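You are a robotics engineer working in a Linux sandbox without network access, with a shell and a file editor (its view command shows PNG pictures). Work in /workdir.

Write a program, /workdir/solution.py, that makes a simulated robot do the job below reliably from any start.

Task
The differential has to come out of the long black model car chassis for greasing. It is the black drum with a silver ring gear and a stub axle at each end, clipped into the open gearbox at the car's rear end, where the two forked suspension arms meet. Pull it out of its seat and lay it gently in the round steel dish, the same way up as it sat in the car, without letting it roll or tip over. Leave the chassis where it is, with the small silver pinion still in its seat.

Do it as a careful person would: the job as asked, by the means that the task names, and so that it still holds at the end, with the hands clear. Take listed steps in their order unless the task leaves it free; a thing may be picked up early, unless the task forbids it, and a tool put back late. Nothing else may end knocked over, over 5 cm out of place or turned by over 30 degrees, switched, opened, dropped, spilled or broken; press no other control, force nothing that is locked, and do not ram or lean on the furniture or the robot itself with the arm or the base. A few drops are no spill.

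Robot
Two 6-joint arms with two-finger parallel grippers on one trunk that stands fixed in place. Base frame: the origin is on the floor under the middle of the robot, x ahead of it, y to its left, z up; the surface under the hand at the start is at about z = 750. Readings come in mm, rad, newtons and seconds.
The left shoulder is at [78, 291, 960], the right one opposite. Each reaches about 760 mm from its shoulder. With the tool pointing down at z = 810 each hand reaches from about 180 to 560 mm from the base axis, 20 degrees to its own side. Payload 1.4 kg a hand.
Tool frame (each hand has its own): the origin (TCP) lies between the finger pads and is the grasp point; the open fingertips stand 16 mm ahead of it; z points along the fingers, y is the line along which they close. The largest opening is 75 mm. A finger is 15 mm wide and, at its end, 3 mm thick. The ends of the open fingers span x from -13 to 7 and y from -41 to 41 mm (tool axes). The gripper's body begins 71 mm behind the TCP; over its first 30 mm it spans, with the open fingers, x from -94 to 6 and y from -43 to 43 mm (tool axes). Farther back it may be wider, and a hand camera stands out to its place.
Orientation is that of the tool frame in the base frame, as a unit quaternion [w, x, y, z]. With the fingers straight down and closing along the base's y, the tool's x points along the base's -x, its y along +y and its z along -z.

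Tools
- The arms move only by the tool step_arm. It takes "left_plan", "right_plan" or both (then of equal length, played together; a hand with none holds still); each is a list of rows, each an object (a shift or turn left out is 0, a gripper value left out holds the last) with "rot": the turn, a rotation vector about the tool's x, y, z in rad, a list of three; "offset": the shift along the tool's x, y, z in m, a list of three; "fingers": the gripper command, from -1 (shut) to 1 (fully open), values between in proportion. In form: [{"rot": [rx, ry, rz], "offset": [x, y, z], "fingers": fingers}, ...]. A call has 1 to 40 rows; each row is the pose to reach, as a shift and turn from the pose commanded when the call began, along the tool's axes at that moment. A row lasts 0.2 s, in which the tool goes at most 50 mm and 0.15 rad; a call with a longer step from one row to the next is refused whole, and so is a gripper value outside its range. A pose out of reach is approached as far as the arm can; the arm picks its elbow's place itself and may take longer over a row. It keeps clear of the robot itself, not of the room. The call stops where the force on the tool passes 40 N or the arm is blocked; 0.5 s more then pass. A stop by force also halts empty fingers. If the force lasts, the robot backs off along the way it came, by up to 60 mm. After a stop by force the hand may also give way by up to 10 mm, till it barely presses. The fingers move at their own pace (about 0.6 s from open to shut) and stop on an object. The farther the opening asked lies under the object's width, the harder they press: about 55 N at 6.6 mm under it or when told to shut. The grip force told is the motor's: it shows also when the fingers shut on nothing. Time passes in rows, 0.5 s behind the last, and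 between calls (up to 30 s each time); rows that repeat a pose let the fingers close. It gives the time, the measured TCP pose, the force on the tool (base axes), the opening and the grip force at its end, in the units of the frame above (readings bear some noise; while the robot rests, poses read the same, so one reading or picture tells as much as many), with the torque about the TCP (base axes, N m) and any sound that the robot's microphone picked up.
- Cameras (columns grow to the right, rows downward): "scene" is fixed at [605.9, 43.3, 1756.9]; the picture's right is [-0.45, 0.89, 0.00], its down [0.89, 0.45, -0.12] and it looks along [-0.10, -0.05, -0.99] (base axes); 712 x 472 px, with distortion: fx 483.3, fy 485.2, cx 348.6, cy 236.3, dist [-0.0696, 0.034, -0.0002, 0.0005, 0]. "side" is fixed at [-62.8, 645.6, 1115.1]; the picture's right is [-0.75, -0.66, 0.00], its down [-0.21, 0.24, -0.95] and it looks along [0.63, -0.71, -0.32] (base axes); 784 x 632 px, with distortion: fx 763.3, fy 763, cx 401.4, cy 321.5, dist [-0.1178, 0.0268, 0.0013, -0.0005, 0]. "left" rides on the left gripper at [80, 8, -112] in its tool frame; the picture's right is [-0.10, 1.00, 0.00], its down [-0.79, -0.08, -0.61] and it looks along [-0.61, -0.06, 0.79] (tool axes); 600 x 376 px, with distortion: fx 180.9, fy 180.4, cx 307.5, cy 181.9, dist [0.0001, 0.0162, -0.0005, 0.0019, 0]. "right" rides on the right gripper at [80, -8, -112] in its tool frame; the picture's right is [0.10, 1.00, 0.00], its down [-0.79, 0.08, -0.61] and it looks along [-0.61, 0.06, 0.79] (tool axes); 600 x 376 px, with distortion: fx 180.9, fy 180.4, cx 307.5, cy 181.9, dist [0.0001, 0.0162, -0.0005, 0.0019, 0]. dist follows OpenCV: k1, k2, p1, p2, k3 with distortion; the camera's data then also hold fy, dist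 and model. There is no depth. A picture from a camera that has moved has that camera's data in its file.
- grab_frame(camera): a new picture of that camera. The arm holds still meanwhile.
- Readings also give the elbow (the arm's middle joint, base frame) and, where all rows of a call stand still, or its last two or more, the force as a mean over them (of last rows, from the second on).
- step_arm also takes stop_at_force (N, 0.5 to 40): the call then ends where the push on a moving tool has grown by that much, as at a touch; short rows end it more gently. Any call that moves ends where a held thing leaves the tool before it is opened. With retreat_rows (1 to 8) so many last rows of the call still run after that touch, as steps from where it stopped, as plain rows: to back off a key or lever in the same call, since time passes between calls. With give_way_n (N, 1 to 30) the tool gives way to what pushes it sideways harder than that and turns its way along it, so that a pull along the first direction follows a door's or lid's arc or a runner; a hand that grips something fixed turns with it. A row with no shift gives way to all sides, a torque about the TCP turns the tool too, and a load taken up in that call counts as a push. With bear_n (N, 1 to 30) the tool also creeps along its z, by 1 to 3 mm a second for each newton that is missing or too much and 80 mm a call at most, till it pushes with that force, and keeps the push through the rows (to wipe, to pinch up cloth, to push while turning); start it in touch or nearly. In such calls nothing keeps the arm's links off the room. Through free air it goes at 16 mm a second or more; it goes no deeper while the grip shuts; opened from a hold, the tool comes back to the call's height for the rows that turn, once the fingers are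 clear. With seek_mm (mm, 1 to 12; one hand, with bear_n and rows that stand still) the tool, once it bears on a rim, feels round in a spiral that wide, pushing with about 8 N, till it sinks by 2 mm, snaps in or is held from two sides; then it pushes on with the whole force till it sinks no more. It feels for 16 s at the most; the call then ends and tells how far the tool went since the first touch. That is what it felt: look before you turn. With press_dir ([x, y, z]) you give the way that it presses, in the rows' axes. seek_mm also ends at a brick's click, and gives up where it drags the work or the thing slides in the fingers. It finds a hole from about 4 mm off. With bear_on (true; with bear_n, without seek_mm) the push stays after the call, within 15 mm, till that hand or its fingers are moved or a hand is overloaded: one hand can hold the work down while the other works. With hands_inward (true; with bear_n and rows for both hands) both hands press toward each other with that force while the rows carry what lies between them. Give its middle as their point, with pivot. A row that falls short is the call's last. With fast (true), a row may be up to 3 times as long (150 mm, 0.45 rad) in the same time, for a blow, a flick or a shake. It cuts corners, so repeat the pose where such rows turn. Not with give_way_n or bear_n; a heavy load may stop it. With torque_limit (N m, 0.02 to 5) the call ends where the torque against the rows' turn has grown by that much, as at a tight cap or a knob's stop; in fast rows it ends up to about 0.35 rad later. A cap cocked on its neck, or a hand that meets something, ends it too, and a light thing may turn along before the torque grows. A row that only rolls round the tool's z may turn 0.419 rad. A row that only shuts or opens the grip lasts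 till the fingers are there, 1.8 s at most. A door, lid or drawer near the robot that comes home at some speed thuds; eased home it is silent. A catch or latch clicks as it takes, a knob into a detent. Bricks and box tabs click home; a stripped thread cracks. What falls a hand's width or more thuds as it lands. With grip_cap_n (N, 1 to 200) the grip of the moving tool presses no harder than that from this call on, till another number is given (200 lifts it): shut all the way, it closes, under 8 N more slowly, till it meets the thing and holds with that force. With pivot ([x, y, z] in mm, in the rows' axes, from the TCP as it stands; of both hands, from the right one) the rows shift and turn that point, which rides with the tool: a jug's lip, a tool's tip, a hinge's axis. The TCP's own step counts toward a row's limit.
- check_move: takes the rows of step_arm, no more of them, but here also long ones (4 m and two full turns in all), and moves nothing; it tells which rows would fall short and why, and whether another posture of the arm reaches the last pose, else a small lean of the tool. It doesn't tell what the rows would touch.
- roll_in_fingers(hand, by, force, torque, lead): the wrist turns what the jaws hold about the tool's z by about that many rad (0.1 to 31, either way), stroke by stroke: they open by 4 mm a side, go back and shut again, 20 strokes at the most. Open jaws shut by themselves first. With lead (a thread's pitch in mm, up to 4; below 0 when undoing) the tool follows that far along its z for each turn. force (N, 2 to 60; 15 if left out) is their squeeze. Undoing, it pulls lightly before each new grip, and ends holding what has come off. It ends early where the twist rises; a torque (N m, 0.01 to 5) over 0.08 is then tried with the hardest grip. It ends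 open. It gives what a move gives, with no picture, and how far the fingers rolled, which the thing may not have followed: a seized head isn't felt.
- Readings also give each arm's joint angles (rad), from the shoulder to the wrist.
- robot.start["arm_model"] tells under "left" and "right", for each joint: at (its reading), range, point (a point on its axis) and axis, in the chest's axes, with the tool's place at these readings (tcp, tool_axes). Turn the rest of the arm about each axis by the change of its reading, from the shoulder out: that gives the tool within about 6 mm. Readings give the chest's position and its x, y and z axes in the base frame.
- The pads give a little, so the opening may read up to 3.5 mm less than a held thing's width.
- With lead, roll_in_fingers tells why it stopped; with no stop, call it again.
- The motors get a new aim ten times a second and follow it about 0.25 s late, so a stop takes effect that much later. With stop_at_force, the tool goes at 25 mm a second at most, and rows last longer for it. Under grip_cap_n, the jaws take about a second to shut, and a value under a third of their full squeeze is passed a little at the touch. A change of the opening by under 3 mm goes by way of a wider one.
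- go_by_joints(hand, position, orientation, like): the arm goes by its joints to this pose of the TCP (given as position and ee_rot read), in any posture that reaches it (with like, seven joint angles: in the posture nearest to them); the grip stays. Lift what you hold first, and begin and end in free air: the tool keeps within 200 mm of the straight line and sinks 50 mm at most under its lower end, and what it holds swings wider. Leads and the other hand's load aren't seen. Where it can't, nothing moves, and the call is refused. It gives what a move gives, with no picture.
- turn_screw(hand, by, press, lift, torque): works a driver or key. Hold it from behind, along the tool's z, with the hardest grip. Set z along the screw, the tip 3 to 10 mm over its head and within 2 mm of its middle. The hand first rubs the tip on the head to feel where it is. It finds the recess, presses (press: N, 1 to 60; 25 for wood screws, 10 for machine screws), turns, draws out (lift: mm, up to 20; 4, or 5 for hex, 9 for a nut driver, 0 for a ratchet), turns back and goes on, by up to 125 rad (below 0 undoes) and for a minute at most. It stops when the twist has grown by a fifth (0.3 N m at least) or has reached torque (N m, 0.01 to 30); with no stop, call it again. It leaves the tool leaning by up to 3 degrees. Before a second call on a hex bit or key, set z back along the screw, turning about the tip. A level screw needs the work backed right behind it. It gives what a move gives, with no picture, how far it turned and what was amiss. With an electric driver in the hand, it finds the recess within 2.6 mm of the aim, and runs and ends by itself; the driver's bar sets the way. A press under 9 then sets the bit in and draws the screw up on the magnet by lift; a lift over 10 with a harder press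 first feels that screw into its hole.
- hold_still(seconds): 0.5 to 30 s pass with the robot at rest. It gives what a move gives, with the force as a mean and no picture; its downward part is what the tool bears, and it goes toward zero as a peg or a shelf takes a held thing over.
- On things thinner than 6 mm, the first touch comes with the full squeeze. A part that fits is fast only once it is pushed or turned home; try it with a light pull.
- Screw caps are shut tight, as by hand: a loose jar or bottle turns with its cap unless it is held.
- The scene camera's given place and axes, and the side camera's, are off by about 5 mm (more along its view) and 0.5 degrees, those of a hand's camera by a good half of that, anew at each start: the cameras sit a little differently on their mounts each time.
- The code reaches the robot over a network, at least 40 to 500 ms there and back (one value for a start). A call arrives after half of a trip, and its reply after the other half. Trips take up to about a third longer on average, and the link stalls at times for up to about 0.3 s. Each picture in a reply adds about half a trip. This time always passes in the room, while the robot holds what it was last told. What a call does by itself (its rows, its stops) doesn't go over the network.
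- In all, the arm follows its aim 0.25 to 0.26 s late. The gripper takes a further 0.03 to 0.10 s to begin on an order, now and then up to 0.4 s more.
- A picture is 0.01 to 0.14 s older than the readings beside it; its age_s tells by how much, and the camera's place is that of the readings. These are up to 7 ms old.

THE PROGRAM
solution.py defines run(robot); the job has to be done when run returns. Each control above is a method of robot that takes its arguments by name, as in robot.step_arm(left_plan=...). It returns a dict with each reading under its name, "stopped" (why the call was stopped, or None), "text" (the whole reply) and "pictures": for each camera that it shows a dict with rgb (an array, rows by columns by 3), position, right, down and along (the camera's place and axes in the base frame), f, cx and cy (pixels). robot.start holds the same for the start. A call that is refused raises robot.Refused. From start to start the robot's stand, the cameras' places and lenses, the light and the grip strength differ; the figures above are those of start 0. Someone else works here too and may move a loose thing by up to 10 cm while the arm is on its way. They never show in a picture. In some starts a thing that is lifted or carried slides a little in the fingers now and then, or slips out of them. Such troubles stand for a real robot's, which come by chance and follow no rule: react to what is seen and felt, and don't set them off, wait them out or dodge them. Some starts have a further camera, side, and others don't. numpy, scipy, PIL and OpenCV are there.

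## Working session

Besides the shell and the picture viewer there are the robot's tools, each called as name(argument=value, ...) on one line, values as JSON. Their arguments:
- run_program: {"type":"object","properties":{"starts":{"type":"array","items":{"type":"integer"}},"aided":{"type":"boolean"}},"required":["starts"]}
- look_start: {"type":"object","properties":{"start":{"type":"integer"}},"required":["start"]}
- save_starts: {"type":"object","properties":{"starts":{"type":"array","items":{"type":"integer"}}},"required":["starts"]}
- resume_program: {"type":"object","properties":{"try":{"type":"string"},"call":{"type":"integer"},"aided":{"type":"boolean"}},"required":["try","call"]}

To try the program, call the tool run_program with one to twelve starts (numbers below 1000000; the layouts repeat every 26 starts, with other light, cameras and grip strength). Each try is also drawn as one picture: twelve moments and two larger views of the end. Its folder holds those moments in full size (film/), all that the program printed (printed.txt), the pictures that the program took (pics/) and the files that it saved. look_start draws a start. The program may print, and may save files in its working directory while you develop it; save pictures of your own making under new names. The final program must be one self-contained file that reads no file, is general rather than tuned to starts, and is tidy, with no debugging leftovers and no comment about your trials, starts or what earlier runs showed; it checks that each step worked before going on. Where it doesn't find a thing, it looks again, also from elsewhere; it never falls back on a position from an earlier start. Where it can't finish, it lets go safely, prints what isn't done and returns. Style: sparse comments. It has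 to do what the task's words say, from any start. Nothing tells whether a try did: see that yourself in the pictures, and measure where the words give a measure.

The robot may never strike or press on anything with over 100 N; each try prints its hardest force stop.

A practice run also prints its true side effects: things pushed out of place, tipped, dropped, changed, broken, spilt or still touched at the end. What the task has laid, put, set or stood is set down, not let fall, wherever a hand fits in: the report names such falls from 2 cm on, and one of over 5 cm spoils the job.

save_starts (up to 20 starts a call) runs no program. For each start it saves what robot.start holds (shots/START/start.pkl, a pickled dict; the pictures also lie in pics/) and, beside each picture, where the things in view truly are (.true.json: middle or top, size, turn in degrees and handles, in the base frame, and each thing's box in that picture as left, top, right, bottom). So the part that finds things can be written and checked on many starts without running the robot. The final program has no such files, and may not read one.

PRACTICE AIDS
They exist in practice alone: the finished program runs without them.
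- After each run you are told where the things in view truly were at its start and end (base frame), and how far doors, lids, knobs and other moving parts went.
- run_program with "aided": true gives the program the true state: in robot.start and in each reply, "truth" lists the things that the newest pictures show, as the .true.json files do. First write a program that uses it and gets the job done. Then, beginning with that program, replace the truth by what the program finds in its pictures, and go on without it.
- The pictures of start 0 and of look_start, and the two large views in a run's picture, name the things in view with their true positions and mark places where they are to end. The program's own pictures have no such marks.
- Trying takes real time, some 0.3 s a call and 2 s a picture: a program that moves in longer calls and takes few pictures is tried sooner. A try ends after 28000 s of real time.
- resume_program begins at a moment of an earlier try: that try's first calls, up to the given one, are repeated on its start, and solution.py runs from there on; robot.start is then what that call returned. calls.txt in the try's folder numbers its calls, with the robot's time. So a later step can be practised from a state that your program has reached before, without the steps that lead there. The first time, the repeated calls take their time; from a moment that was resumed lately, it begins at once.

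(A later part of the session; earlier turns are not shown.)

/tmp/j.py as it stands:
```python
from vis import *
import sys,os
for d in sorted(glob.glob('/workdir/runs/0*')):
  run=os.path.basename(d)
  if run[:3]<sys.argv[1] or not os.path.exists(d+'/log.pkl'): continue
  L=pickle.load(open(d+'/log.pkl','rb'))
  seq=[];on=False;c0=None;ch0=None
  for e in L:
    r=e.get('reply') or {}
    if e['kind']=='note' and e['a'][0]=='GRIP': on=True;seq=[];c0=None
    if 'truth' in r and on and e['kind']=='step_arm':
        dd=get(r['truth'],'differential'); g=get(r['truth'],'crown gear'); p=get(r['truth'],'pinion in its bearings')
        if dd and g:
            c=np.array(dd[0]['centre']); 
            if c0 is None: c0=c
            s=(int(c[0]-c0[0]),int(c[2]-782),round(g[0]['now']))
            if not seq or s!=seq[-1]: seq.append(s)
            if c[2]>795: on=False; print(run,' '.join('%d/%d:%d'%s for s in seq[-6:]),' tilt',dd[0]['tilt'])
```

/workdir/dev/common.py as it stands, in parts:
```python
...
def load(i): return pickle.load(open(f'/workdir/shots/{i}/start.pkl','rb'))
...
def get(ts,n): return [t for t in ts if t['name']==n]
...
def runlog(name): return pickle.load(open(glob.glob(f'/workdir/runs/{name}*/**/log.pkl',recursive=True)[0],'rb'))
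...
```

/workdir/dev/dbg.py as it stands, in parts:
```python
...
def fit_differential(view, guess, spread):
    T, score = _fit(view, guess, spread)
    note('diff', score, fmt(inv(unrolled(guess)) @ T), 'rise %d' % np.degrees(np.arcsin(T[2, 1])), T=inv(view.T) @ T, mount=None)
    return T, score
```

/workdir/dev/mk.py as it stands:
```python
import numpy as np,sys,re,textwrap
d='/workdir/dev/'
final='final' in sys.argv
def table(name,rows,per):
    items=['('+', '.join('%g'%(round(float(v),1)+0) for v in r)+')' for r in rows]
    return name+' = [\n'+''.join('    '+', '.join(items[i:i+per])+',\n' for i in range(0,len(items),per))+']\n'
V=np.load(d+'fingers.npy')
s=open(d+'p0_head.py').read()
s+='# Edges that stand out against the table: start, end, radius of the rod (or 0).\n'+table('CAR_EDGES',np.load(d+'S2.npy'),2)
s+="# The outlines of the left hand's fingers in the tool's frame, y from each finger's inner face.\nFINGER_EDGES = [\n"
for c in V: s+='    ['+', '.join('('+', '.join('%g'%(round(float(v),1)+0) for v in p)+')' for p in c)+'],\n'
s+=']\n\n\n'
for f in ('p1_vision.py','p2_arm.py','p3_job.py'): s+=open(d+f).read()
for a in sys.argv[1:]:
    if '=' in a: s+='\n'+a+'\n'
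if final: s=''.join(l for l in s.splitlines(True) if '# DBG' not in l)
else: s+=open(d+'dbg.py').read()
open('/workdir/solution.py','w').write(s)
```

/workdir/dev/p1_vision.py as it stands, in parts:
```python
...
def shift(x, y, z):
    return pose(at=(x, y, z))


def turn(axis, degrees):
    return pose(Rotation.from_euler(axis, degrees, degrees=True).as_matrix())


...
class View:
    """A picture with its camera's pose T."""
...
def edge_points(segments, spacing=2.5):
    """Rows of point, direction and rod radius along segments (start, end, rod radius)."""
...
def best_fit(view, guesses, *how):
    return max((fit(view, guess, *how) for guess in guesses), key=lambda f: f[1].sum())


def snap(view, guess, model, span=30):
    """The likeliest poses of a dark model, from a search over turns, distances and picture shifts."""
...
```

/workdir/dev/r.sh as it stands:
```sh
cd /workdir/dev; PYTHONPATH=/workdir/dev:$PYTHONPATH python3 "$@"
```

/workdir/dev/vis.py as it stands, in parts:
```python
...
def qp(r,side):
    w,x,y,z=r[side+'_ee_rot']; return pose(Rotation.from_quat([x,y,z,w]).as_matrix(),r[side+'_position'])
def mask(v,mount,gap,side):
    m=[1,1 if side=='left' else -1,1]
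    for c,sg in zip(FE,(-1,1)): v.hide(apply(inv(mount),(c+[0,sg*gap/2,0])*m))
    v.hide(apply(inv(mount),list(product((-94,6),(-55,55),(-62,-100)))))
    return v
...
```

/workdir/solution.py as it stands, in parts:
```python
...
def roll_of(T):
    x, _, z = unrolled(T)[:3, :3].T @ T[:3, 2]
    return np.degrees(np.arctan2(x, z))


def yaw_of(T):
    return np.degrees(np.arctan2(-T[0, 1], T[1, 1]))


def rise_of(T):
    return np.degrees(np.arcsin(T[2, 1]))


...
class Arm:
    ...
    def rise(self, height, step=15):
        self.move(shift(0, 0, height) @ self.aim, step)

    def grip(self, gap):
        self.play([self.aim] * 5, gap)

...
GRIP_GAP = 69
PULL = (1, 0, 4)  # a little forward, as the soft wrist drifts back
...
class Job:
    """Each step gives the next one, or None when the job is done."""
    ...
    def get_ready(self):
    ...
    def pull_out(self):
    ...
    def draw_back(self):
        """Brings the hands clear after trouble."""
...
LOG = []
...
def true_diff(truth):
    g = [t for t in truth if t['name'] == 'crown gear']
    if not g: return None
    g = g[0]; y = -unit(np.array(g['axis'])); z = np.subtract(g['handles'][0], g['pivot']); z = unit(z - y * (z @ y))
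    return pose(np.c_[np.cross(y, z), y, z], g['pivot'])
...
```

run_program(starts=[39,40,41,42], aided=true)

```text
start 39: the program ran to its end; ended at 301 s after 221 calls; force stops 0; side effects: none; picture: runs/028_start39/film.png
truly, at the start (base frame, mm): model car chassis middle [642.0, 20.0, 766.0], turned -90.0 degrees; steel parts dish middle [330.0, 200.0, 760.0], turned -90.0 degrees; left suspension arm middle [453.0, 67.0, 777.0], turned to -0.0 degrees (shut 0.0, open 22.0); steel washer middle [327.0, 226.0, 755.0], turned -50.0 degrees; steel washer middle [348.0, 222.0, 755.0], turned -90.0 degrees; crown gear middle [456.0, 25.0, 782.0], turned to -0.0 degrees (shut 0.0, open 360.0); differential middle [456.0, 22.0, 782.0], turned -90.0 degrees; pinion shaft middle [481.0, 21.0, 782.0], turned to -0.0 degrees (shut 0.0, open 360.0); pinion in its bearings middle [482.0, 21.0, 782.0], turned -90.0 degrees; right suspension arm middle [452.0, -29.0, 779.0], turned to -0.0 degrees (shut 0.0, open 22.0); 2 mm black hex key middle [600.0, 125.0, 751.0], turned -102.0 degrees; small screwdriver middle [536.0, 364.0, 758.0], turned 7.0 degrees; 3 mm silver hex key middle [512.0, 409.0, 751.0], turned -10.0 degrees; white cap middle [610.0, 311.0, 758.0], turned 39.0 degrees; thread lock tube middle [629.0, 288.0, 756.0], turned 39.0 degrees; drive cup middle [704.0, 182.0, 756.0], turned 47.0 degrees
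truly, at the end (base frame, mm): model car chassis middle [641.0, 21.0, 766.0], turned -91.0 degrees; steel parts dish middle [330.0, 200.0, 760.0], turned -90.0 degrees; steel washer middle [327.0, 226.0, 755.0], turned -50.0 degrees; steel washer middle [348.0, 222.0, 755.0], turned -90.0 degrees; small screwdriver middle [536.0, 364.0, 758.0], turned 7.0 degrees; 3 mm silver hex key middle [512.0, 409.0, 751.0], turned -10.0 degrees; right suspension arm middle [450.0, -25.0, 779.0], turned to -0.0 degrees (shut 0.0, open 22.0); wheel nut middle [465.0, -415.0, 780.0], turned -70.0 degrees; differential middle [455.0, 26.0, 783.0], turned -91.0 degrees; crown gear middle [455.0, 29.0, 783.0], turned to 7.9 degrees (shut 0.0, open 360.0); hub carrier middle [468.0, -414.0, 766.0], turned -70.0 degrees; drive shaft middle [528.0, -340.0, 753.0], turned -94.0 degrees; left suspension arm middle [453.0, 71.0, 777.0], turned to -0.0 degrees (shut 0.0, open 22.0); pinion shaft middle [480.0, 24.0, 782.0], turned to -0.2 degrees (shut 0.0, open 360.0); pinion in its bearings middle [481.0, 24.0, 782.0], turned -91.0 degrees; drive shaft middle [550.0, -340.0, 753.0], turned -84.0 degrees
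truly, parts that move: left suspension arm turns from 0 (shut) to 22 (open) degrees: -0 at the start, -0 to -0 on the way, -0 at the end; crown gear turns from 0 (shut) to 360 (open) degrees: -0 at the start, -0.5 to 9.8 on the way, 7.9 at the end; pinion shaft turns from 0 (shut) to 360 (open) degrees: -0 at the start, -0.2 to 0.5 on the way, -0.2 at the end; right suspension arm turns from 0 (shut) to 22 (open) degrees: -0 at the start, -0 to -0 on the way, -0 at the end; parts scale tare button slides from 0 (shut) to 2 (open) mm: -0 at the start, -0 to -0 on the way, -0 at the end
PULL 0 (0, 0, 4) [-0.0] [0.5]
PULL 1 (1, 0, 4) [1.3] [2.4]
PULL 2 (2, 0, 4) [2.9] [-0.5]
PULL 3 (0, 0, 4) [5.3] [3.1]

start 40: the program ran to its end; ended at 359 s after 221 calls; force stops 0; side effects: none; picture: runs/028_start40/film.png
truly, at the start (base frame, mm): model car chassis middle [592.0, 20.0, 766.0], turned -90.0 degrees; steel parts dish middle [280.0, 200.0, 760.0], turned -90.0 degrees; left suspension arm middle [403.0, 67.0, 777.0], turned to -0.0 degrees (shut 0.0, open 22.0); steel washer middle [298.0, 222.0, 755.0], turned -90.0 degrees; steel washer middle [277.0, 226.0, 755.0], turned -50.0 degrees; crown gear middle [406.0, 25.0, 782.0], turned to -0.0 degrees (shut 0.0, open 360.0); differential middle [406.0, 22.0, 782.0], turned -90.0 degrees; pinion shaft middle [431.0, 21.0, 782.0], turned to -0.0 degrees (shut 0.0, open 360.0); pinion in its bearings middle [432.0, 21.0, 782.0], turned -90.0 degrees; right suspension arm middle [402.0, -29.0, 779.0], turned to -0.0 degrees (shut 0.0, open 22.0); 2 mm black hex key middle [550.0, 125.0, 751.0], turned -102.0 degrees; small screwdriver middle [486.0, 364.0, 758.0], turned 7.0 degrees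; white cap middle [560.0, 311.0, 758.0], turned 39.0 degrees; thread lock tube middle [579.0, 288.0, 756.0], turned 39.0 degrees; 3 mm silver hex key middle [462.0, 409.0, 751.0], turned -10.0 degrees; drive cup middle [654.0, 182.0, 756.0], turned 47.0 degrees
truly, at the end (base frame, mm): model car chassis middle [590.0, 21.0, 766.0], turned -91.0 degrees; steel parts dish middle [280.0, 200.0, 760.0], turned -90.0 degrees; steel washer middle [277.0, 226.0, 755.0], turned -50.0 degrees; steel washer middle [298.0, 222.0, 755.0], turned -90.0 degrees; small screwdriver middle [486.0, 364.0, 758.0], turned 7.0 degrees; 3 mm silver hex key middle [462.0, 409.0, 751.0], turned -10.0 degrees; right suspension arm middle [399.0, -26.0, 779.0], turned to -0.0 degrees (shut 0.0, open 22.0); wheel nut middle [415.0, -415.0, 780.0], turned -70.0 degrees; drive shaft middle [478.0, -340.0, 753.0], turned -94.0 degrees; differential middle [404.0, 25.0, 783.0], turned -91.0 degrees; crown gear middle [404.0, 28.0, 783.0], turned to 6.2 degrees (shut 0.0, open 360.0); hub carrier middle [418.0, -414.0, 766.0], turned -70.0 degrees; white cap middle [560.0, 311.0, 758.0], turned 39.0 degrees; pinion shaft middle [429.0, 23.0, 782.0], turned to 12.2 degrees (shut 0.0, open 360.0); pinion in its bearings middle [430.0, 23.0, 782.0], turned -91.0 degrees; drive shaft middle [500.0, -340.0, 753.0], turned -84.0 degrees
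truly, parts that move: left suspension arm turns from 0 (shut) to 22 (open) degrees: -0 at the start, -0 to -0 on the way, -0 at the end; crown gear turns from 0 (shut) to 360 (open) degrees: -0 at the start, -1.1 to 13.8 on the way, 6.2 at the end; pinion shaft turns from 0 (shut) to 360 (open) degrees: -0 at the start, -0 to 12.2 on the way, 12.2 at the end; right suspension arm turns from 0 (shut) to 22 (open) degrees: -0 at the start, -0 to -0 on the way, -0 at the end; parts scale tare button slides from 0 (shut) to 2 (open) mm: -0 at the start, -0 to -0 on the way, -0 at the end
PULL 0 (0, 0, 4) [-0.0] [7.4]
PULL 1 (1, 0, 4) [4.6] [5.9]
PULL 2 (2, 0, 4) [5.3] [2.1]
PULL 3 (0, 0, 4) [8.0] [13.8]

start 41: the program ran to its end; ended at 318 s after 227 calls; force stops 0; side effects: none; picture: runs/028_start41/film.png
truly, at the start (base frame, mm): model car chassis middle [642.0, 20.0, 766.0], turned -90.0 degrees; steel parts dish middle [330.0, 200.0, 760.0], turned -90.0 degrees; steel washer middle [348.0, 222.0, 755.0], turned -90.0 degrees; steel washer middle [327.0, 226.0, 755.0], turned -50.0 degrees; left suspension arm middle [453.0, 67.0, 777.0], turned to -0.0 degrees (shut 0.0, open 22.0); right suspension arm middle [452.0, -29.0, 779.0], turned to -0.0 degrees (shut 0.0, open 22.0); crown gear middle [456.0, 25.0, 782.0], turned to -0.0 degrees (shut 0.0, open 360.0); differential middle [456.0, 22.0, 782.0], turned -90.0 degrees; pinion shaft middle [481.0, 21.0, 782.0], turned to -0.0 degrees (shut 0.0, open 360.0); pinion in its bearings middle [482.0, 21.0, 782.0], turned -90.0 degrees; small screwdriver middle [536.0, 364.0, 758.0], turned 7.0 degrees; drive shaft middle [528.0, -340.0, 753.0], turned -94.0 degrees; 2 mm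 black hex key middle [600.0, 125.0, 751.0], turned -102.0 degrees; wheel nut middle [465.0, -415.0, 780.0], turned -70.0 degrees; drive shaft middle [550.0, -340.0, 753.0], turned -84.0 degrees; hub carrier middle [468.0, -414.0, 766.0], turned -70.0 degrees
truly, at the end (base frame, mm): model car chassis middle [641.0, 21.0, 766.0], turned -91.0 degrees; steel parts dish middle [330.0, 200.0, 760.0], turned -90.0 degrees; small screwdriver middle [536.0, 364.0, 758.0], turned 7.0 degrees; 3 mm silver hex key middle [512.0, 409.0, 751.0], turned -10.0 degrees; right suspension arm middle [450.0, -25.0, 779.0], turned to -0.0 degrees (shut 0.0, open 22.0); differential middle [455.0, 26.0, 783.0], turned -91.0 degrees; wheel nut middle [465.0, -415.0, 780.0], turned -70.0 degrees; crown gear middle [455.0, 29.0, 783.0], turned to 1.0 degrees (shut 0.0, open 360.0); hub carrier middle [468.0, -414.0, 766.0], turned -70.0 degrees; drive shaft middle [528.0, -340.0, 753.0], turned -94.0 degrees; pinion shaft middle [480.0, 24.0, 782.0], turned to 9.7 degrees (shut 0.0, open 360.0); pinion in its bearings middle [481.0, 24.0, 782.0], turned -91.0 degrees; left suspension arm middle [452.0, 71.0, 777.0], turned to -0.0 degrees (shut 0.0, open 22.0); drive shaft middle [550.0, -340.0, 753.0], turned -84.0 degrees; wheel nut middle [465.0, -460.0, 780.0], turned -120.0 degrees; white cap middle [610.0, 311.0, 758.0], turned 39.0 degrees
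truly, parts that move: left suspension arm turns from 0 (shut) to 22 (open) degrees: -0 at the start, -0 to -0 on the way, -0 at the end; right suspension arm turns from 0 (shut) to 22 (open) degrees: -0 at the start, -0 to -0 on the way, -0 at the end; crown gear turns from 0 (shut) to 360 (open) degrees: -0 at the start, -2.4 to 8.2 on the way, 1 at the end; pinion shaft turns from 0 (shut) to 360 (open) degrees: -0 at the start, -0.7 to 9.8 on the way, 9.7 at the end; parts scale tare button slides from 0 (shut) to 2 (open) mm: -0 at the start, -0 to -0 on the way, -0 at the end
PULL 0 (0, 0, 4) [-0.0] [4.2]
PULL 1 (1, 0, 4) [2.0] [1.8]
PULL 2 (2, 0, 4) [1.9] [1.2]
PULL 3 (0, 0, 4) [2.4] [3.5]

start 42: the program ran to its end; ended at 296 s after 220 calls; force stops 0; side effects: none; picture: runs/028_start42/film.png
truly, at the start (base frame, mm): model car chassis middle [592.0, 20.0, 766.0], turned -90.0 degrees; steel parts dish middle [280.0, 200.0, 760.0], turned -90.0 degrees; right suspension arm middle [402.0, -29.0, 779.0], turned to -0.0 degrees (shut 0.0, open 22.0); steel washer middle [298.0, 222.0, 755.0], turned -90.0 degrees; steel washer middle [277.0, 226.0, 755.0], turned -50.0 degrees; differential middle [406.0, 22.0, 782.0], turned -90.0 degrees; left suspension arm middle [403.0, 67.0, 777.0], turned to -0.0 degrees (shut 0.0, open 22.0); crown gear middle [406.0, 25.0, 782.0], turned to -0.0 degrees (shut 0.0, open 360.0); pinion shaft middle [431.0, 21.0, 782.0], turned to -0.0 degrees (shut 0.0, open 360.0); pinion in its bearings middle [432.0, 21.0, 782.0], turned -90.0 degrees; small screwdriver middle [486.0, 364.0, 758.0], turned 7.0 degrees; drive shaft middle [478.0, -340.0, 753.0], turned -94.0 degrees; 2 mm black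 hex key middle [550.0, 125.0, 751.0], turned -102.0 degrees; drive shaft middle [500.0, -340.0, 753.0], turned -84.0 degrees; 3 mm silver hex key middle [462.0, 409.0, 751.0], turned -10.0 degrees; hub carrier middle [418.0, -414.0, 766.0], turned -70.0 degrees
truly, at the end (base frame, mm): model car chassis middle [591.0, 24.0, 766.0], turned -91.0 degrees; steel parts dish middle [280.0, 200.0, 760.0], turned -90.0 degrees; steel washer middle [277.0, 226.0, 755.0], turned -50.0 degrees; steel washer middle [298.0, 222.0, 755.0], turned -90.0 degrees; small screwdriver middle [486.0, 364.0, 758.0], turned 7.0 degrees; 3 mm silver hex key middle [462.0, 409.0, 751.0], turned -10.0 degrees; right suspension arm middle [399.0, -20.0, 779.0], turned to -0.0 degrees (shut 0.0, open 22.0); drive shaft middle [478.0, -340.0, 753.0], turned -94.0 degrees; differential middle [405.0, 30.0, 783.0], turned -93.0 degrees; crown gear middle [405.0, 33.0, 783.0], turned to 1.9 degrees (shut 0.0, open 360.0); hub carrier middle [418.0, -414.0, 766.0], turned -70.0 degrees; white cap middle [560.0, 311.0, 758.0], turned 39.0 degrees; pinion shaft middle [430.0, 28.0, 782.0], turned to 11.9 degrees (shut 0.0, open 360.0); pinion in its bearings middle [431.0, 28.0, 782.0], turned -91.0 degrees; drive shaft middle [500.0, -340.0, 753.0], turned -84.0 degrees; left suspension arm middle [402.0, 75.0, 777.0], turned to -0.0 degrees (shut 0.0, open 22.0)
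truly, parts that move: right suspension arm turns from 0 (shut) to 22 (open) degrees: -0 at the start, -0 to -0 on the way, -0 at the end; left suspension arm turns from 0 (shut) to 22 (open) degrees: -0 at the start, -0 to -0 on the way, -0 at the end; crown gear turns from 0 (shut) to 360 (open) degrees: -0 at the start, -2.7 to 5.6 on the way, 1.9 at the end; pinion shaft turns from 0 (shut) to 360 (open) degrees: -0 at the start, -0.2 to 12.1 on the way, 11.9 at the end; parts scale tare button slides from 0 (shut) to 2 (open) mm: -0 at the start, -0 to -0 on the way, -0 at the end
PULL 0 (1, 0, 4) [-0.0] [-0.8]
PULL 1 (2, 0, 4) [-1.3] [-1.6]
PULL 2 (0, 0, 4) [-1.8] [2.8]
PULL 3 (1, 0, 4) [-0.7] [1.5]
```

```bash
cd /workdir/dev; bash r.sh /tmp/j.py 028; grep -c "heard: pop" ../runs/028*/notes.txt ../runs/027_start3[57]/notes.txt; grep "heard" ../runs/027_start3[57]/notes.txt; awk '$1>44 && $1<70' ../runs/028_start42/notes.txt | cut -c1-100; cat > exp.py <<'E'

def _run(robot):
    global PULL
    job = Job(robot); job.get_ready(); job.put_down = lambda: None
    k = int(robot.start['left_position'][0] * 10 + robot.start['right_position'][0] * 10)
    def hinge():
        t = [e for e in LOG if 'truth' in e.get('reply', {})][-1]['reply']['truth']
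        D = true_diff(t)
        return [x['now'] for x in t if x['name'] == 'crown gear'], None if D is None else (D[:3, 3].round().tolist(), round(roll_of(D)), round(yaw_of(D)), round(rise_of(D)))
    for i in range(4):
        try:
            job.pull_out(); h = hinge()
            job.left.grip(GRIP_GAP); job.held = None; robot.hold_still(seconds=1); job.left.rise(10); print('PULL', i, h, 'fell', hinge())
        except Trouble as t: print('T', t); job.held = None; break
        job.draw_back()
E
python3 mk.py; cat exp.py >> ../solution.py
```

```text
028_start39 0/0:0 0/1:0 0/3:5 -1/3:7 -2/5:0 -3/18:0  tilt 2
028_start39 0/2:3 0/4:3 -1/6:2 -1/10:2 0/10:2 0/33:2  tilt 1
028_start39 0/0:3 0/3:0 1/5:0 2/9:0 -1/9:0 0/37:0  tilt 3
028_start39 0/1:5 -1/3:9 -1/4:4 -2/6:3 -1/18:3  tilt 1
028_start40 0/0:0 0/0:-1 -1/1:0 -1/2:4 -3/6:7 -3/18:7  tilt 8
028_start40 0/0:4 0/2:5 0/3:6 -1/6:6 0/15:6  tilt 2
028_start40 0/0:5 0/2:3 1/5:2 2/16:2  tilt 2
028_start40 0/0:8 0/0:7 -2/4:14 -4/6:14 -3/20:14  tilt 7
028_start41 0/0:-2 0/1:0 -1/2:2 -2/4:4 -3/6:4 -4/18:4  tilt 5
028_start41 0/0:2 1/0:2 0/0:1 -1/3:2 -1/6:2 0/14:2  tilt 0
028_start41 0/3:1 1/5:1 2/9:1 1/12:1 1/13:1 4/36:1  tilt 1
028_start41 0/0:2 0/1:2 -1/3:8 -2/4:4 -4/6:4 -2/21:4  tilt 2
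028_start42 0/0:0 -1/0:-1 -1/1:-1 -1/4:-1 -1/5:-1 1/17:-1  tilt 0
028_start42 0/1:-2 0/3:-2 1/6:-2 1/11:-2 1/12:-2 0/34:-2  tilt 0
028_start42 0/0:-2 0/1:-3 0/2:1 -2/6:3 -2/19:3  tilt 5
028_start42 0/0:-1 0/1:-1 -1/4:2 -1/6:2 -1/14:2  tilt 3
../runs/028_start39/notes.txt:2
../runs/028_start40/notes.txt:4
../runs/028_start41/notes.txt:3
../runs/028_start42/notes.txt:4
../runs/027_start35/notes.txt:1
../runs/027_start37/notes.txt:1
../runs/027_start35/notes.txt:45.1 !! ['heard: pop'] None 
../runs/027_start37/notes.txt:45.2 !! ['heard: pop'] None 
45.1 !! ['heard: pop'] None 
45.1 pull 0.8 
46.6 pull 1.6 
48.1 pull 4.1 
49.6 pull 6.2 
51.2 car left near 159 [-1.6, -0.8, 26.3] [-0.2, -0.2, 0.2, -0.1, 2.6, 0.0] 
58.0 car left near 232 [-1.4, -0.1, 43.2] [0.0, 0.1, -0.0, -1.6, 0.1, 0.3] 
60.2 car left near 229 [0.8, -1.9, 35.1] [0.1, 0.0, -0.1, -0.2, -0.2, -0.6] 
62.4 car left near 202 [-1.9, 0.8, 15.2] [0.1, 0.1, -0.0, 0.6, -0.5, 0.2] 
69.1 !! ['right hand out of reach, approached as far as the arm can: row 2 (row 2: joint 3 at its en
```

run_program(starts=[43,44,45], aided=true)

```text
start 43: the program ran to its end; ended at 261 s after 220 calls; force stops 0; side effects: none; picture: runs/029_start43/film.png
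truly, at the start (base frame, mm): model car chassis middle [642.0, 20.0, 766.0], turned -90.0 degrees; steel parts dish middle [330.0, 200.0, 760.0], turned -90.0 degrees; steel washer middle [348.0, 222.0, 755.0], turned -90.0 degrees; left suspension arm middle [453.0, 67.0, 777.0], turned to -0.0 degrees (shut 0.0, open 22.0); steel washer middle [327.0, 226.0, 755.0], turned -50.0 degrees; crown gear middle [456.0, 25.0, 782.0], turned to -0.0 degrees (shut 0.0, open 360.0); differential middle [456.0, 22.0, 782.0], turned -90.0 degrees; right suspension arm middle [452.0, -28.0, 779.0], turned to -0.0 degrees (shut 0.0, open 22.0); pinion shaft middle [481.0, 21.0, 782.0], turned to -0.0 degrees (shut 0.0, open 360.0); pinion in its bearings middle [482.0, 21.0, 782.0], turned -90.0 degrees; 2 mm black hex key middle [600.0, 125.0, 751.0], turned -102.0 degrees; small screwdriver middle [535.0, 364.0, 758.0], turned 7.0 degrees; white cap middle [610.0, 311.0, 758.0], turned 39.0 degrees; 3 mm silver hex key middle [512.0, 409.0, 751.0], turned -10.0 degrees; thread lock tube middle [629.0, 288.0, 756.0], turned 39.0 degrees; drive shaft middle [528.0, -340.0, 753.0], turned -94.0 degrees
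truly, at the end (base frame, mm): model car chassis middle [643.0, 21.0, 766.0], turned -91.0 degrees; steel parts dish middle [330.0, 200.0, 760.0], turned -90.0 degrees; small screwdriver middle [535.0, 364.0, 758.0], turned 7.0 degrees; 3 mm silver hex key middle [512.0, 409.0, 751.0], turned -10.0 degrees; right suspension arm middle [451.0, -23.0, 779.0], turned to -0.0 degrees (shut 0.0, open 22.0); wheel nut middle [465.0, -415.0, 780.0], turned -70.0 degrees; differential middle [456.0, 25.0, 782.0], turned -91.0 degrees; crown gear middle [456.0, 28.0, 782.0], turned to -47.1 degrees (shut 0.0, open 360.0); hub carrier middle [468.0, -414.0, 766.0], turned -70.0 degrees; drive shaft middle [528.0, -340.0, 753.0], turned -94.0 degrees; left suspension arm middle [455.0, 73.0, 777.0], turned to -0.0 degrees (shut 0.0, open 22.0); pinion shaft middle [482.0, 26.0, 782.0], turned to 0.0 degrees (shut 0.0, open 360.0); pinion in its bearings middle [483.0, 26.0, 782.0], turned -91.0 degrees; drive shaft middle [550.0, -340.0, 753.0], turned -84.0 degrees; wheel nut middle [465.0, -460.0, 780.0], turned -120.0 degrees; white cap middle [610.0, 311.0, 758.0], turned 39.0 degrees
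truly, parts that move: left suspension arm turns from 0 (shut) to 22 (open) degrees: -0 at the start, -0 to -0 on the way, -0 at the end; crown gear turns from 0 (shut) to 360 (open) degrees: -0 at the start, -47.1 to 11.6 on the way, -47.1 at the end; right suspension arm turns from 0 (shut) to 22 (open) degrees: -0 at the start, -0 to -0 on the way, -0 at the end; pinion shaft turns from 0 (shut) to 360 (open) degrees: -0 at the start, -0.1 to 0.3 on the way, 0 at the end; parts scale tare button slides from 0 (shut) to 2 (open) mm: -0 at the start, -0 to -0 on the way, -0 at the end
PULL 0 ([7.2], ([452.0, 27.0, 812.0], 5, 0, 1)) fell ([3.2], ([455.0, 17.0, 782.0], 31, 2, 0))
PULL 1 ([-24.2], ([457.0, 24.0, 816.0], 20, 2, 0)) fell ([-19.7], ([456.0, 24.0, 783.0], 20, -1, 0))
PULL 2 ([-16.4], ([454.0, 26.0, 814.0], 18, -1, 0)) fell ([-18.5], ([456.0, 20.0, 781.0], 24, 0, -1))
PULL 3 ([-43.7], ([457.0, 25.0, 816.0], 24, 1, -2)) fell ([-47.1], ([456.0, 25.0, 782.0], 20, -1, 0))

start 44: the program ran to its end; ended at 151 s after 126 calls; force stops 0; side effects: differential tipped; differential is still touched; crown gear is still touched; picture: runs/029_start44/film.png
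truly, at the start (base frame, mm): model car chassis middle [592.0, 20.0, 766.0], turned -90.0 degrees; steel parts dish middle [280.0, 200.0, 760.0], turned -90.0 degrees; right suspension arm middle [402.0, -29.0, 779.0], turned to -0.0 degrees (shut 0.0, open 22.0); steel washer middle [298.0, 222.0, 755.0], turned -90.0 degrees; steel washer middle [277.0, 226.0, 755.0], turned -50.0 degrees; left suspension arm middle [403.0, 67.0, 777.0], turned to -0.0 degrees (shut 0.0, open 22.0); differential middle [406.0, 22.0, 782.0], turned -90.0 degrees; crown gear middle [406.0, 25.0, 782.0], turned to -0.0 degrees (shut 0.0, open 360.0); pinion shaft middle [431.0, 21.0, 782.0], turned to -0.0 degrees (shut 0.0, open 360.0); pinion in its bearings middle [432.0, 21.0, 782.0], turned -90.0 degrees; drive shaft middle [478.0, -340.0, 753.0], turned -94.0 degrees; small screwdriver middle [486.0, 364.0, 758.0], turned 7.0 degrees; 2 mm black hex key middle [550.0, 125.0, 751.0], turned -102.0 degrees; drive shaft middle [500.0, -340.0, 753.0], turned -84.0 degrees; hub carrier middle [418.0, -414.0, 766.0], turned -70.0 degrees; 3 mm silver hex key middle [462.0, 409.0, 751.0], turned -10.0 degrees
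truly, at the end (base frame, mm): model car chassis middle [595.0, 44.0, 766.0], turned -82.0 degrees; steel parts dish middle [280.0, 200.0, 760.0], turned -90.0 degrees; crown gear middle [404.0, 13.0, 797.0], turned to -6.4 degrees (shut 0.0, open 360.0); differential middle [405.0, 11.0, 795.0], turned -51.0 degrees; pinion shaft middle [436.0, 22.0, 782.0], turned to 0.3 degrees (shut 0.0, open 360.0); pinion in its bearings middle [437.0, 22.0, 782.0], turned -82.0 degrees; right suspension arm middle [413.0, -31.0, 779.0], turned to -0.0 degrees (shut 0.0, open 22.0); left suspension arm middle [401.0, 64.0, 777.0], turned to -0.0 degrees (shut 0.0, open 22.0); 2 mm black hex key middle [550.0, 125.0, 751.0], turned -102.0 degrees; steel washer middle [298.0, 222.0, 755.0], turned -90.0 degrees; steel washer middle [277.0, 226.0, 755.0], turned -50.0 degrees; drive cup middle [654.0, 182.0, 756.0], turned 47.0 degrees; drive shaft middle [478.0, -340.0, 753.0], turned -94.0 degrees; thread lock tube middle [579.0, 288.0, 756.0], turned 39.0 degrees; drive shaft middle [500.0, -340.0, 753.0], turned -84.0 degrees; white cap middle [560.0, 311.0, 758.0], turned 39.0 degrees
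truly, parts that move: right suspension arm turns from 0 (shut) to 22 (open) degrees: -0 at the start, -0 to -0 on the way, -0 at the end; left suspension arm turns from 0 (shut) to 22 (open) degrees: -0 at the start, -0 to -0 on the way, -0 at the end; crown gear turns from 0 (shut) to 360 (open) degrees: -0 at the start, -6.4 to 23.1 on the way, -6.4 at the end; pinion shaft turns from 0 (shut) to 360 (open) degrees: -0 at the start, -0 to 0.4 on the way, 0.3 at the end; parts scale tare button slides from 0 (shut) to 2 (open) mm: -0 at the start, -0 to -0 on the way, -0 at the end
PULL 0 ([1.7], ([408.0, 21.0, 818.0], 0, 0, 0)) fell ([21.8], ([407.0, 23.0, 782.0], 70, 1, 0))
PULL 1 ([18.7], ([408.0, 25.0, 815.0], 70, 1, 1)) fell ([19.4], ([402.0, 18.0, 790.0], 42, 20, 30))
T the fingers have missed their hold

start 45: the program ran to its end; ended at 109 s after 95 calls; force stops 0; side effects: chassis is still touched; crown gear is still touched; picture: runs/029_start45/film.png
truly, at the start (base frame, mm): model car chassis middle [642.0, 20.0, 766.0], turned -90.0 degrees; steel parts dish middle [330.0, 200.0, 760.0], turned -90.0 degrees; right suspension arm middle [452.0, -29.0, 779.0], turned to -0.0 degrees (shut 0.0, open 22.0); differential middle [456.0, 22.0, 782.0], turned -90.0 degrees; crown gear middle [456.0, 25.0, 782.0], turned to -0.0 degrees (shut 0.0, open 360.0); steel washer middle [327.0, 226.0, 755.0], turned -50.0 degrees; steel washer middle [348.0, 222.0, 755.0], turned -90.0 degrees; pinion shaft middle [481.0, 21.0, 782.0], turned to -0.0 degrees (shut 0.0, open 360.0); pinion in its bearings middle [482.0, 21.0, 782.0], turned -90.0 degrees; left suspension arm middle [453.0, 67.0, 777.0], turned to -0.0 degrees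 (shut 0.0, open 22.0); drive shaft middle [528.0, -340.0, 753.0], turned -94.0 degrees; drive shaft middle [550.0, -340.0, 753.0], turned -84.0 degrees; wheel nut middle [465.0, -415.0, 780.0], turned -70.0 degrees; hub carrier middle [468.0, -414.0, 766.0], turned -70.0 degrees; wheel nut middle [465.0, -460.0, 780.0], turned -120.0 degrees; small screwdriver middle [536.0, 364.0, 758.0], turned 7.0 degrees
truly, at the end (base frame, mm): model car chassis middle [642.0, 20.0, 766.0], turned -90.0 degrees; steel parts dish middle [330.0, 200.0, 760.0], turned -90.0 degrees; crown gear middle [456.0, 19.0, 784.0], turned to -10.7 degrees (shut 0.0, open 360.0); differential middle [456.0, 17.0, 784.0], turned -90.0 degrees; pinion shaft middle [481.0, 21.0, 782.0], turned to -0.5 degrees (shut 0.0, open 360.0); pinion in its bearings middle [482.0, 21.0, 782.0], turned -90.0 degrees; left suspension arm middle [453.0, 67.0, 777.0], turned to -0.0 degrees (shut 0.0, open 22.0); right suspension arm middle [452.0, -29.0, 779.0], turned to -0.0 degrees (shut 0.0, open 22.0); 2 mm black hex key middle [600.0, 125.0, 751.0], turned -102.0 degrees; steel washer middle [348.0, 222.0, 755.0], turned -90.0 degrees; steel washer middle [327.0, 226.0, 755.0], turned -50.0 degrees; drive cup middle [704.0, 182.0, 756.0], turned 47.0 degrees; thread lock tube middle [629.0, 288.0, 756.0], turned 39.0 degrees; white cap middle [610.0, 311.0, 758.0], turned 39.0 degrees; small screwdriver middle [536.0, 364.0, 758.0], turned 7.0 degrees; cocktail stick middle [673.0, 292.0, 751.0], turned -18.0 degrees
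truly, parts that move: right suspension arm turns from 0 (shut) to 22 (open) degrees: -0 at the start, -0 to -0 on the way, -0 at the end; crown gear turns from 0 (shut) to 360 (open) degrees: -0 at the start, -10.7 to 6.6 on the way, -10.7 at the end; pinion shaft turns from 0 (shut) to 360 (open) degrees: -0 at the start, -0.5 to 0.2 on the way, -0.5 at the end; left suspension arm turns from 0 (shut) to 22 (open) degrees: -0 at the start, -0 to -0 on the way, -0 at the end; parts scale tare button slides from 0 (shut) to 2 (open) mm: -0 at the start, -0 to -0 on the way, -0 at the end
PULL 0 ([6.6], ([454.0, 23.0, 814.0], 0, 0, 0)) fell ([-5.3], ([456.0, 22.0, 783.0], 5, -1, 0))
T the differential has not come out
```

```bash
cd /workdir; awk '$1>78' runs/029_start45/notes.txt | cut -c1-110 | tail -32; cd dev; cat > /tmp/k.py <<'E'
from vis import *
import sys
for e in runlog(sys.argv[1]):
    r=e.get('reply') or {}
    if 'truth' in r and e['kind']=='step_arm' and float(sys.argv[2])<r['clock']<float(sys.argv[3]):
        D=true_diff(r['truth']); p=get(r['truth'],'pinion in its bearings'); g=get(r['truth'],'crown gear')
        if D is not None: print(r['clock'],D[:3,3],'yaw',round(yaw_of(D)),'rise',round(rise_of(D)),'roll',round(roll_of(D)),'h',g[0]['now'],p and p[0]['centre'],r['left_finger_gap'],r['left_ft_force'])
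E
bash r.sh /tmp/k.py 029_start45 88 110
```

```text
81.0 car left wide 259 [4.6, 22.1, 82.4] [-2.1, -1.4, 2.9, -2.6, -25.6, 6.6] 
83.9 car left near 261 [1.8, -0.4, 58.6] [-0.4, 0.0, -0.0, -2.7, 0.2, 0.0] 
85.3 car left near 220 [0.1, -0.7, 35.5] [0.1, 0.1, 0.0, -1.5, 0.6, 0.5] 
87.0 car left near 204 [-2.6, -0.7, 25.4] [0.0, -0.1, 0.0, -0.0, 0.3, 0.1] 
88.6 car left near 198 [-0.7, -2.0, 17.7] [0.0, 0.1, -0.0, -0.5, 0.9, -0.3] 
89.8 car left near 183 [-4.0, 0.5, 12.4] [0.2, 0.0, 0.0, -0.9, 0.1, 0.2] 
91.1 car left near 183 [-4.1, 0.8, 9.7] [0.0, -0.1, 0.1, 0.9, 0.8, 0.3] 
93.1 car left near 193 [-3.6, 0.4, 9.8] [-0.0, 0.1, 0.0, 0.3, -0.1, -0.4] 
93.1 GRIP 61.5 [0.1, 0.2, 0.0, -1.5, 0.4, 1.0] 
93.1 again 0.78 [0.0, 0.0, 0.0, 0.0, 0.0, 0.0] 
95.3 car right near 133 [-61.0, -29.9, 38.6] [-0.2, 0.1, 0.2, -0.9, 1.6, -1.1] 
96.9 car right near 140 [-45.3, -9.2, 19.2] [0.2, -0.1, -0.1, -1.5, -0.8, 1.1] 
100.6 PRESS [ 0.1 -1.7 -6.7] 
102.0 pull -0.2 
103.3 pull 0.4 
104.7 pull 3.4 
106.1 pull 5.0 
107.5 pull 8.6 
109.3 car left near 216 [-2.8, 3.5, 29.9] [0.1, -0.2, -0.3, 0.9, -1.5, 0.8] 
88.6 [456.  22. 783.] yaw -1 rise 0 roll 5 h -5.3 [482.0, 20.0, 782.0] 69.5 [0.1, 1.0, 1.3]
89.8 [456.  22. 783.] yaw -1 rise 0 roll 5 h -5.3 [482.0, 20.0, 782.0] 69.5 [-4.2, 3.1, 1.1]
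91.1 [456.  22. 783.] yaw -1 rise 0 roll 5 h -5.3 [482.0, 20.0, 782.0] 69.5 [-4.0, 1.7, 1.4]
93.1 [456.  21. 783.] yaw -1 rise 0 roll 9 h -5.2 [482.0, 20.0, 782.0] 61.5 [-1.9, 1.0, 2.0]
95.3 [457.  21. 783.] yaw -1 rise 0 roll 5 h -5.2 [482.0, 20.0, 782.0] 61.5 [-0.4, 1.2, 1.5]
96.9 [457.  21. 783.] yaw -1 rise 0 roll 5 h -5.2 [482.0, 20.0, 782.0] 61.5 [-0.7, 0.1, 2.3]
98.6 [457.  21. 783.] yaw -1 rise 0 roll 5 h -5.2 [482.0, 21.0, 782.0] 61.5 [-0.6, -0.5, 2.0]
100.6 [457.  21. 783.] yaw -1 rise 0 roll 5 h -5.1 [482.0, 21.0, 782.0] 61.5 [-1.4, 0.3, 1.3]
102.0 [457.  21. 783.] yaw -1 rise 0 roll 5 h -5.1 [482.0, 21.0, 782.0] 61.5 [-2.2, 1.3, -0.1]
103.3 [456.  22. 783.] yaw -1 rise 0 roll 5 h -5.4 [482.0, 21.0, 782.0] 61.5 [-3.9, 2.6, -0.5]
104.7 [456.  22. 786.] yaw -1 rise 0 roll 5 h -4.6 [482.0, 21.0, 782.0] 61.5 [-0.7, 0.2, -1.9]
106.1 [455.  22. 788.] yaw -1 rise 0 roll 9 h -4.6 [482.0, 21.0, 782.0] 61.5 [-0.4, 0.7, -1.8]
107.5 [456.  22. 791.] yaw -1 rise 1 roll 5 h -4.6 [482.0, 21.0, 782.0] 61.5 [-1.2, -0.4, -1.6]
109.3 [456.  17. 784.] yaw 0 rise 5 roll 10 h -10.7 [482.0, 21.0, 782.0] 4.9 [1.4, -0.8, 0.8]
```

```bash
cd /workdir/dev; cat > /tmp/l.py <<'E'
from vis import *
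import sys
for run in sys.argv[1:]:
  for e in runlog(run):
    r=e.get('reply') or {}
    if e['kind'] in('start','step_arm'): rd=r
    if e['kind']=='grab_frame': last=e
    if e['kind']=='note' and e['a'][:2]==('car','left'):
        h=e['a'][4][2]
        if not 45<h<110 or rd['left_finger_gap']<65: continue
        v=mask(View(last['reply']['pictures']['left']),e['mount'],rd['left_finger_gap'],'left')
        v.T=inv(e['T'])   # seat frame
        t=last['reply']['truth']; D=true_diff(t); p=get(t,'pinion in its bearings'); c=get(t,'model car chassis')
        C=shift(*p[0]['centre'])@turn('z',c[0]['yaw']+90)@shift(-25.5,1,0)
        rel=inv(C)@D
        T,s=fit_differential(v,shift(3,-4,7),(16,16,12,180,25))
        T2,s2=fit_differential(v,T,(4,4,4,4,4))
        print(run[-7:],int(h),'true',rel[:3,3].round(),round(yaw_of(rel)),round(rise_of(rel)),'fit %.2f'%s,T[:3,3].round(),round(yaw_of(T)),round(rise_of(T)),'| %.2f'%s2,T2[:3,3].round(),round(yaw_of(T2)),round(rise_of(T2)))
E
bash r.sh /tmp/l.py 029_start43 029_start44 029_start45 027_start36 027_start35
```

```text
start43 83 true [-0.  0.  0.] 0 0 fit 0.14 [ 5. -1. -1.] 3 -7 | 0.14 [ 5. -1. -0.] 3 -7
start43 59 true [-0.  0.  0.] 0 0 fit 0.14 [ 8. -4.  1.] -23 -6 | 0.14 [ 8. -5.  2.] -33 -6
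start43 83 true [-2. -4.  0.] 2 0 fit 0.11 [ 6. -7. -7.] 0 -4 | 0.11 [ 6. -7. -6.] 0 -4
start43 60 true [-2. -4.  0.] 2 0 fit 0.11 [-0. -5.  0.] 1 -2 | 0.12 [ 1. -5. -1.] 1 -2
start43 84 true [-1. -0.  1.] 0 0 fit 0.14 [ 4. -1.  1.] 2 -6 | 0.14 [ 5. -1.  0.] 2 -6
start43 59 true [-1. -0.  1.] 0 0 fit 0.22 [ 3. -1.  1.] 3 -3 | 0.22 [ 6. -1. -0.] 4 -5
start43 84 true [-1. -4. -1.] 1 -1 fit 0.05 [ 2. -6. -3.] 0 -4 | 0.05 [ 2. -6. -3.] 0 -3
start43 58 true [-1. -4. -1.] 1 -1 fit 0.14 [ 4. -6. -1.] 4 -7 | 0.15 [ 5. -6. -2.] 4 -7
start44 89 true [-0.  0.  0.] 0 0 fit 0.25 [ 5. -1. -3.] 2 -2 | 0.25 [ 5. -1. -3.] 2 -2
start44 56 true [-0.  0.  0.] 0 0 fit 0.18 [ 9. -5.  0.] -30 -7 | 0.18 [ 9. -5.  1.] -31 -7
start44 91 true [0. 0. 0.] 1 0 fit 0.19 [ 3. -1. -2.] 0 -1 | 0.19 [ 3. -1. -2.] 0 0
start44 54 true [0. 0. 0.] 1 0 fit 0.20 [ 1. -0.  1.] 1 0 | 0.21 [ 0. -0.  1.] 1 0
start44 91 true [-6. -5.  8.] 20 30 fit 0.36 [-1. -6.  5.] 18 28 | 0.36 [-1. -6.  5.] 18 28
start44 54 true [-6. -5.  8.] 20 30 fit 0.42 [-2. -7.  9.] 21 26 | 0.42 [-2. -6.  9.] 21 26
start45 84 true [-0.  0.  0.] 0 0 fit 0.14 [ 7. -2. -3.] 4 -6 | 0.15 [ 7. -2. -4.] 3 -6
start45 58 true [-0.  0.  0.] 0 0 fit 0.22 [ 5. -1. -0.] 3 -4 | 0.22 [ 5. -1. -1.] 4 -4
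start45 82 true [-0.  1.  1.] -1 0 fit 0.19 [ 2. -1. -1.] -3 -3 | 0.20 [ 1. -1.  0.] -3 -4
start45 58 true [-0.  1.  1.] -1 0 fit 0.21 [ 3. -0.  1.] 0 -2 | 0.22 [ 3. -0. -0.] 0 -1
start36 81 true [-0.  0.  0.] 0 0 fit 0.21 [-0. -0.  2.] 1 1 | 0.21 [-0. -0.  2.] 1 1
start36 59 true [-0.  0.  0.] 0 0 fit 0.29 [ 3. -0. -1.] 1 0 | 0.29 [ 2. -0. -1.] 1 1
start36 99 true [ 6. -4.  4.] 18 -9 fit 0.37 [ 5. -4.  6.] 18 -10 | 0.37 [ 4. -4.  7.] 18 -10
start36 58 true [ 6. -4.  4.] 18 -9 fit 0.40 [ 8. -4.  3.] 16 -11 | 0.40 [ 8. -4.  3.] 16 -11
start35 81 true [-0.  0.  0.] 0 0 fit 0.37 [ 1. -0.  1.] 0 0 | 0.37 [ 1. -0.  1.] 0 0
start35 47 true [-0.  0.  0.] 0 0 fit 0.28 [ 6. -1. -2.] 4 -5 | 0.28 [ 6. -1. -2.] 4 -5
start35 85 true [-0. -2.  0.] 1 0 fit 0.30 [-0. -2.  2.] 2 -1 | 0.30 [-1. -2.  3.] 2 0
start35 47 true [-0. -2.  0.] 1 0 fit 0.29 [ 3. -3. -2.] 0 -1 | 0.29 [ 3. -3. -3.] 0 -1
```

```bash
cd /workdir/dev; cat > /tmp/m.py <<'E'
from vis import *
import sys
CAR=edge_points(np.load('S2.npy'))
for run in sys.argv[1:]:
  n=0;on=False
  for e in runlog(run):
    r=e.get('reply') or {}
    if e['kind'] in('start','step_arm'): rd=r
    if e['kind']=='grab_frame': last=e
    if e['kind']=='note' and e['a'][:2]==('car','left'): mount=e['mount']; v0=View(last['reply']['pictures']['left']); told=inv(qp(rd,'left'))@v0.T; seat=qp(rd,'left')@mount@e['T']
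    if e['kind']=='note' and e['a'][0]=='changes': on=True
    if e['kind']=='note' and e['a'][0] in('rest','found') and e['a'][1]!='dish': on=False
    if on and e['kind']=='note' and e['a'][0]=='diff':
        v=mask(View(last['reply']['pictures']['left']),mount,rd['left_finger_gap'],'left'); v.T=qp(rd,'left')@mount
        near=inv(v.T)@seat; t0=time.time()
        T,ag=best_fit(v,[near]+snap(v,near,CAR),CAR,dark_edges,(7,5,3,2),[0.1]*3+[30]*3)
        t=last['reply']['truth']; D=true_diff(t); p=get(t,'pinion in its bearings'); c=get(t,'model car chassis')
        if not p or D is None: continue
        C=shift(*p[0]['centre'])@turn('z',c[0]['yaw']+90)@shift(-25.5,1,0); rel=inv(C)@D
        got=inv(T)@e['T']; old=inv(near)@e['T']
        print(run[-7:],rd['clock'],'agree',ag.sum(),'true',rel[:3,3].round(),'same-view',got[:3,3].round(),'by skew',old[:3,3].round(),'score %.2f'%e['a'][1],'%.1fs'%(time.time()-t0))
E
bash r.sh /tmp/m.py 027_start36 027_start35 027_start37 027_start38 027_start34 026_start27 026_start29 026_start30 026_start31
```

```text
start36 82.1 agree 246 true [ 6. -4.  4.] same-view [ 7. -3.  4.] by skew [ 8. -5.  0.] score 0.38 1.8s
start36 85.4 agree 195 true [ 6. -4.  4.] same-view [ 8. -3.  4.] by skew [ 9. -6.  1.] score 0.34 1.7s
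start36 90.1 agree 294 true [ 6. -4.  4.] same-view [11. -9. -5.] by skew [ 14. -13.  -7.] score 0.15 2.2s
start36 94.0 agree 287 true [ 6. -4.  4.] same-view [ 9. -7. -2.] by skew [ 11. -12.  -5.] score 0.34 2.0s
start36 151.5 agree 243 true [ 6. -3.  4.] same-view [ 8. -3.  3.] by skew [12. -5.  0.] score 0.35 1.9s
start36 155.0 agree 183 true [ 6. -3.  4.] same-view [ 4. -4.  9.] by skew [ 9. -7.  7.] score 0.37 1.8s
start36 159.8 agree 292 true [ 6. -3.  4.] same-view [ 9. -8. -2.] by skew [ 14. -11.  -6.] score 0.31 2.1s
start36 163.2 agree 254 true [ 6. -3.  4.] same-view [ 4. -2. 11.] by skew [ 8. -7.  9.] score 0.12 2.1s
start35 83.5 agree 261 true [-0. -2.  0.] same-view [ 2. -3. -2.] by skew [ 4. -3. -5.] score 0.36 2.1s
start35 88.3 agree 284 true [-0. -2.  0.] same-view [  7. -13. -19.] by skew [  8. -15. -22.] score 0.11 2.3s
start35 171.3 agree 122 true [-142. -132.  -18.] same-view [-137. -132.  -21.] by skew [-141. -137.  -19.] score 0.69 1.7s
start35 206.9 agree 99 true [-168. -127.  -18.] same-view [-164. -124.  -17.] by skew [-170. -133.  -13.] score 0.69 1.6s
start37 71.4 agree 306 true [-0.  1.  0.] same-view [ 2.  1. -1.] by skew [ 8. -2. -4.] score 0.32 2.1s
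start37 75.1 agree 275 true [-0.  1.  0.] same-view [ 3.  1. -2.] by skew [10. -2. -6.] score 0.38 2.1s
start37 80.0 agree 303 true [-0.  1.  0.] same-view [1. 0. 1.] by skew [ 7. -4. -1.] score 0.04 2.0s
start37 83.8 agree 305 true [-0.  1.  0.] same-view [ 3. -3. -6.] by skew [ 10.  -7. -10.] score 0.14 2.0s
start37 178.9 agree 90 true [-154.   24.  -18.] same-view [-146.   24.  -23.] by skew [-154.   19.  -14.] score 0.64 1.5s
start37 214.2 agree 98 true [-146.   50.  -18.] same-view [-138.   49.  -20.] by skew [-145.   45.  -13.] score 0.68 1.5s
start37 252.6 agree 54 true [-212.    5.  -18.] same-view [-201.   21.  -19.] by skew [-213.   -3.   -9.] score 0.70 1.4s
start38 83.7 agree 230 true [-38.  -5.  14.] same-view [-34.  -7.  10.] by skew [-40.  -7.  11.] score 0.43 1.7s
start34 116.3 agree 153 true [-116.  109.  -15.] same-view [-114.  106.  -14.] by skew [-126.   94.  -14.] score 0.73 1.5s
start27 83.5 agree 211 true [-38.  -3.  14.] same-view [-32.  -5.   6.] by skew [-35.  -6.   6.] score 0.43 1.7s
start29 100.5 agree 205 true [-42.  -1.  14.] same-view [-39.  -3.  13.] by skew [-41.  -7.  11.] score 0.47 1.8s
start30 82.6 agree 173 true [-36.  -3.  14.] same-view [-31.  -5.   7.] by skew [-31.  -6.   2.] score 0.48 1.8s
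start31 77.0 agree 245 true [-22.  -7.  14.] same-view [-18.  -9.   8.] by skew [-21.  -9.   8.] score 0.41 1.9s
```

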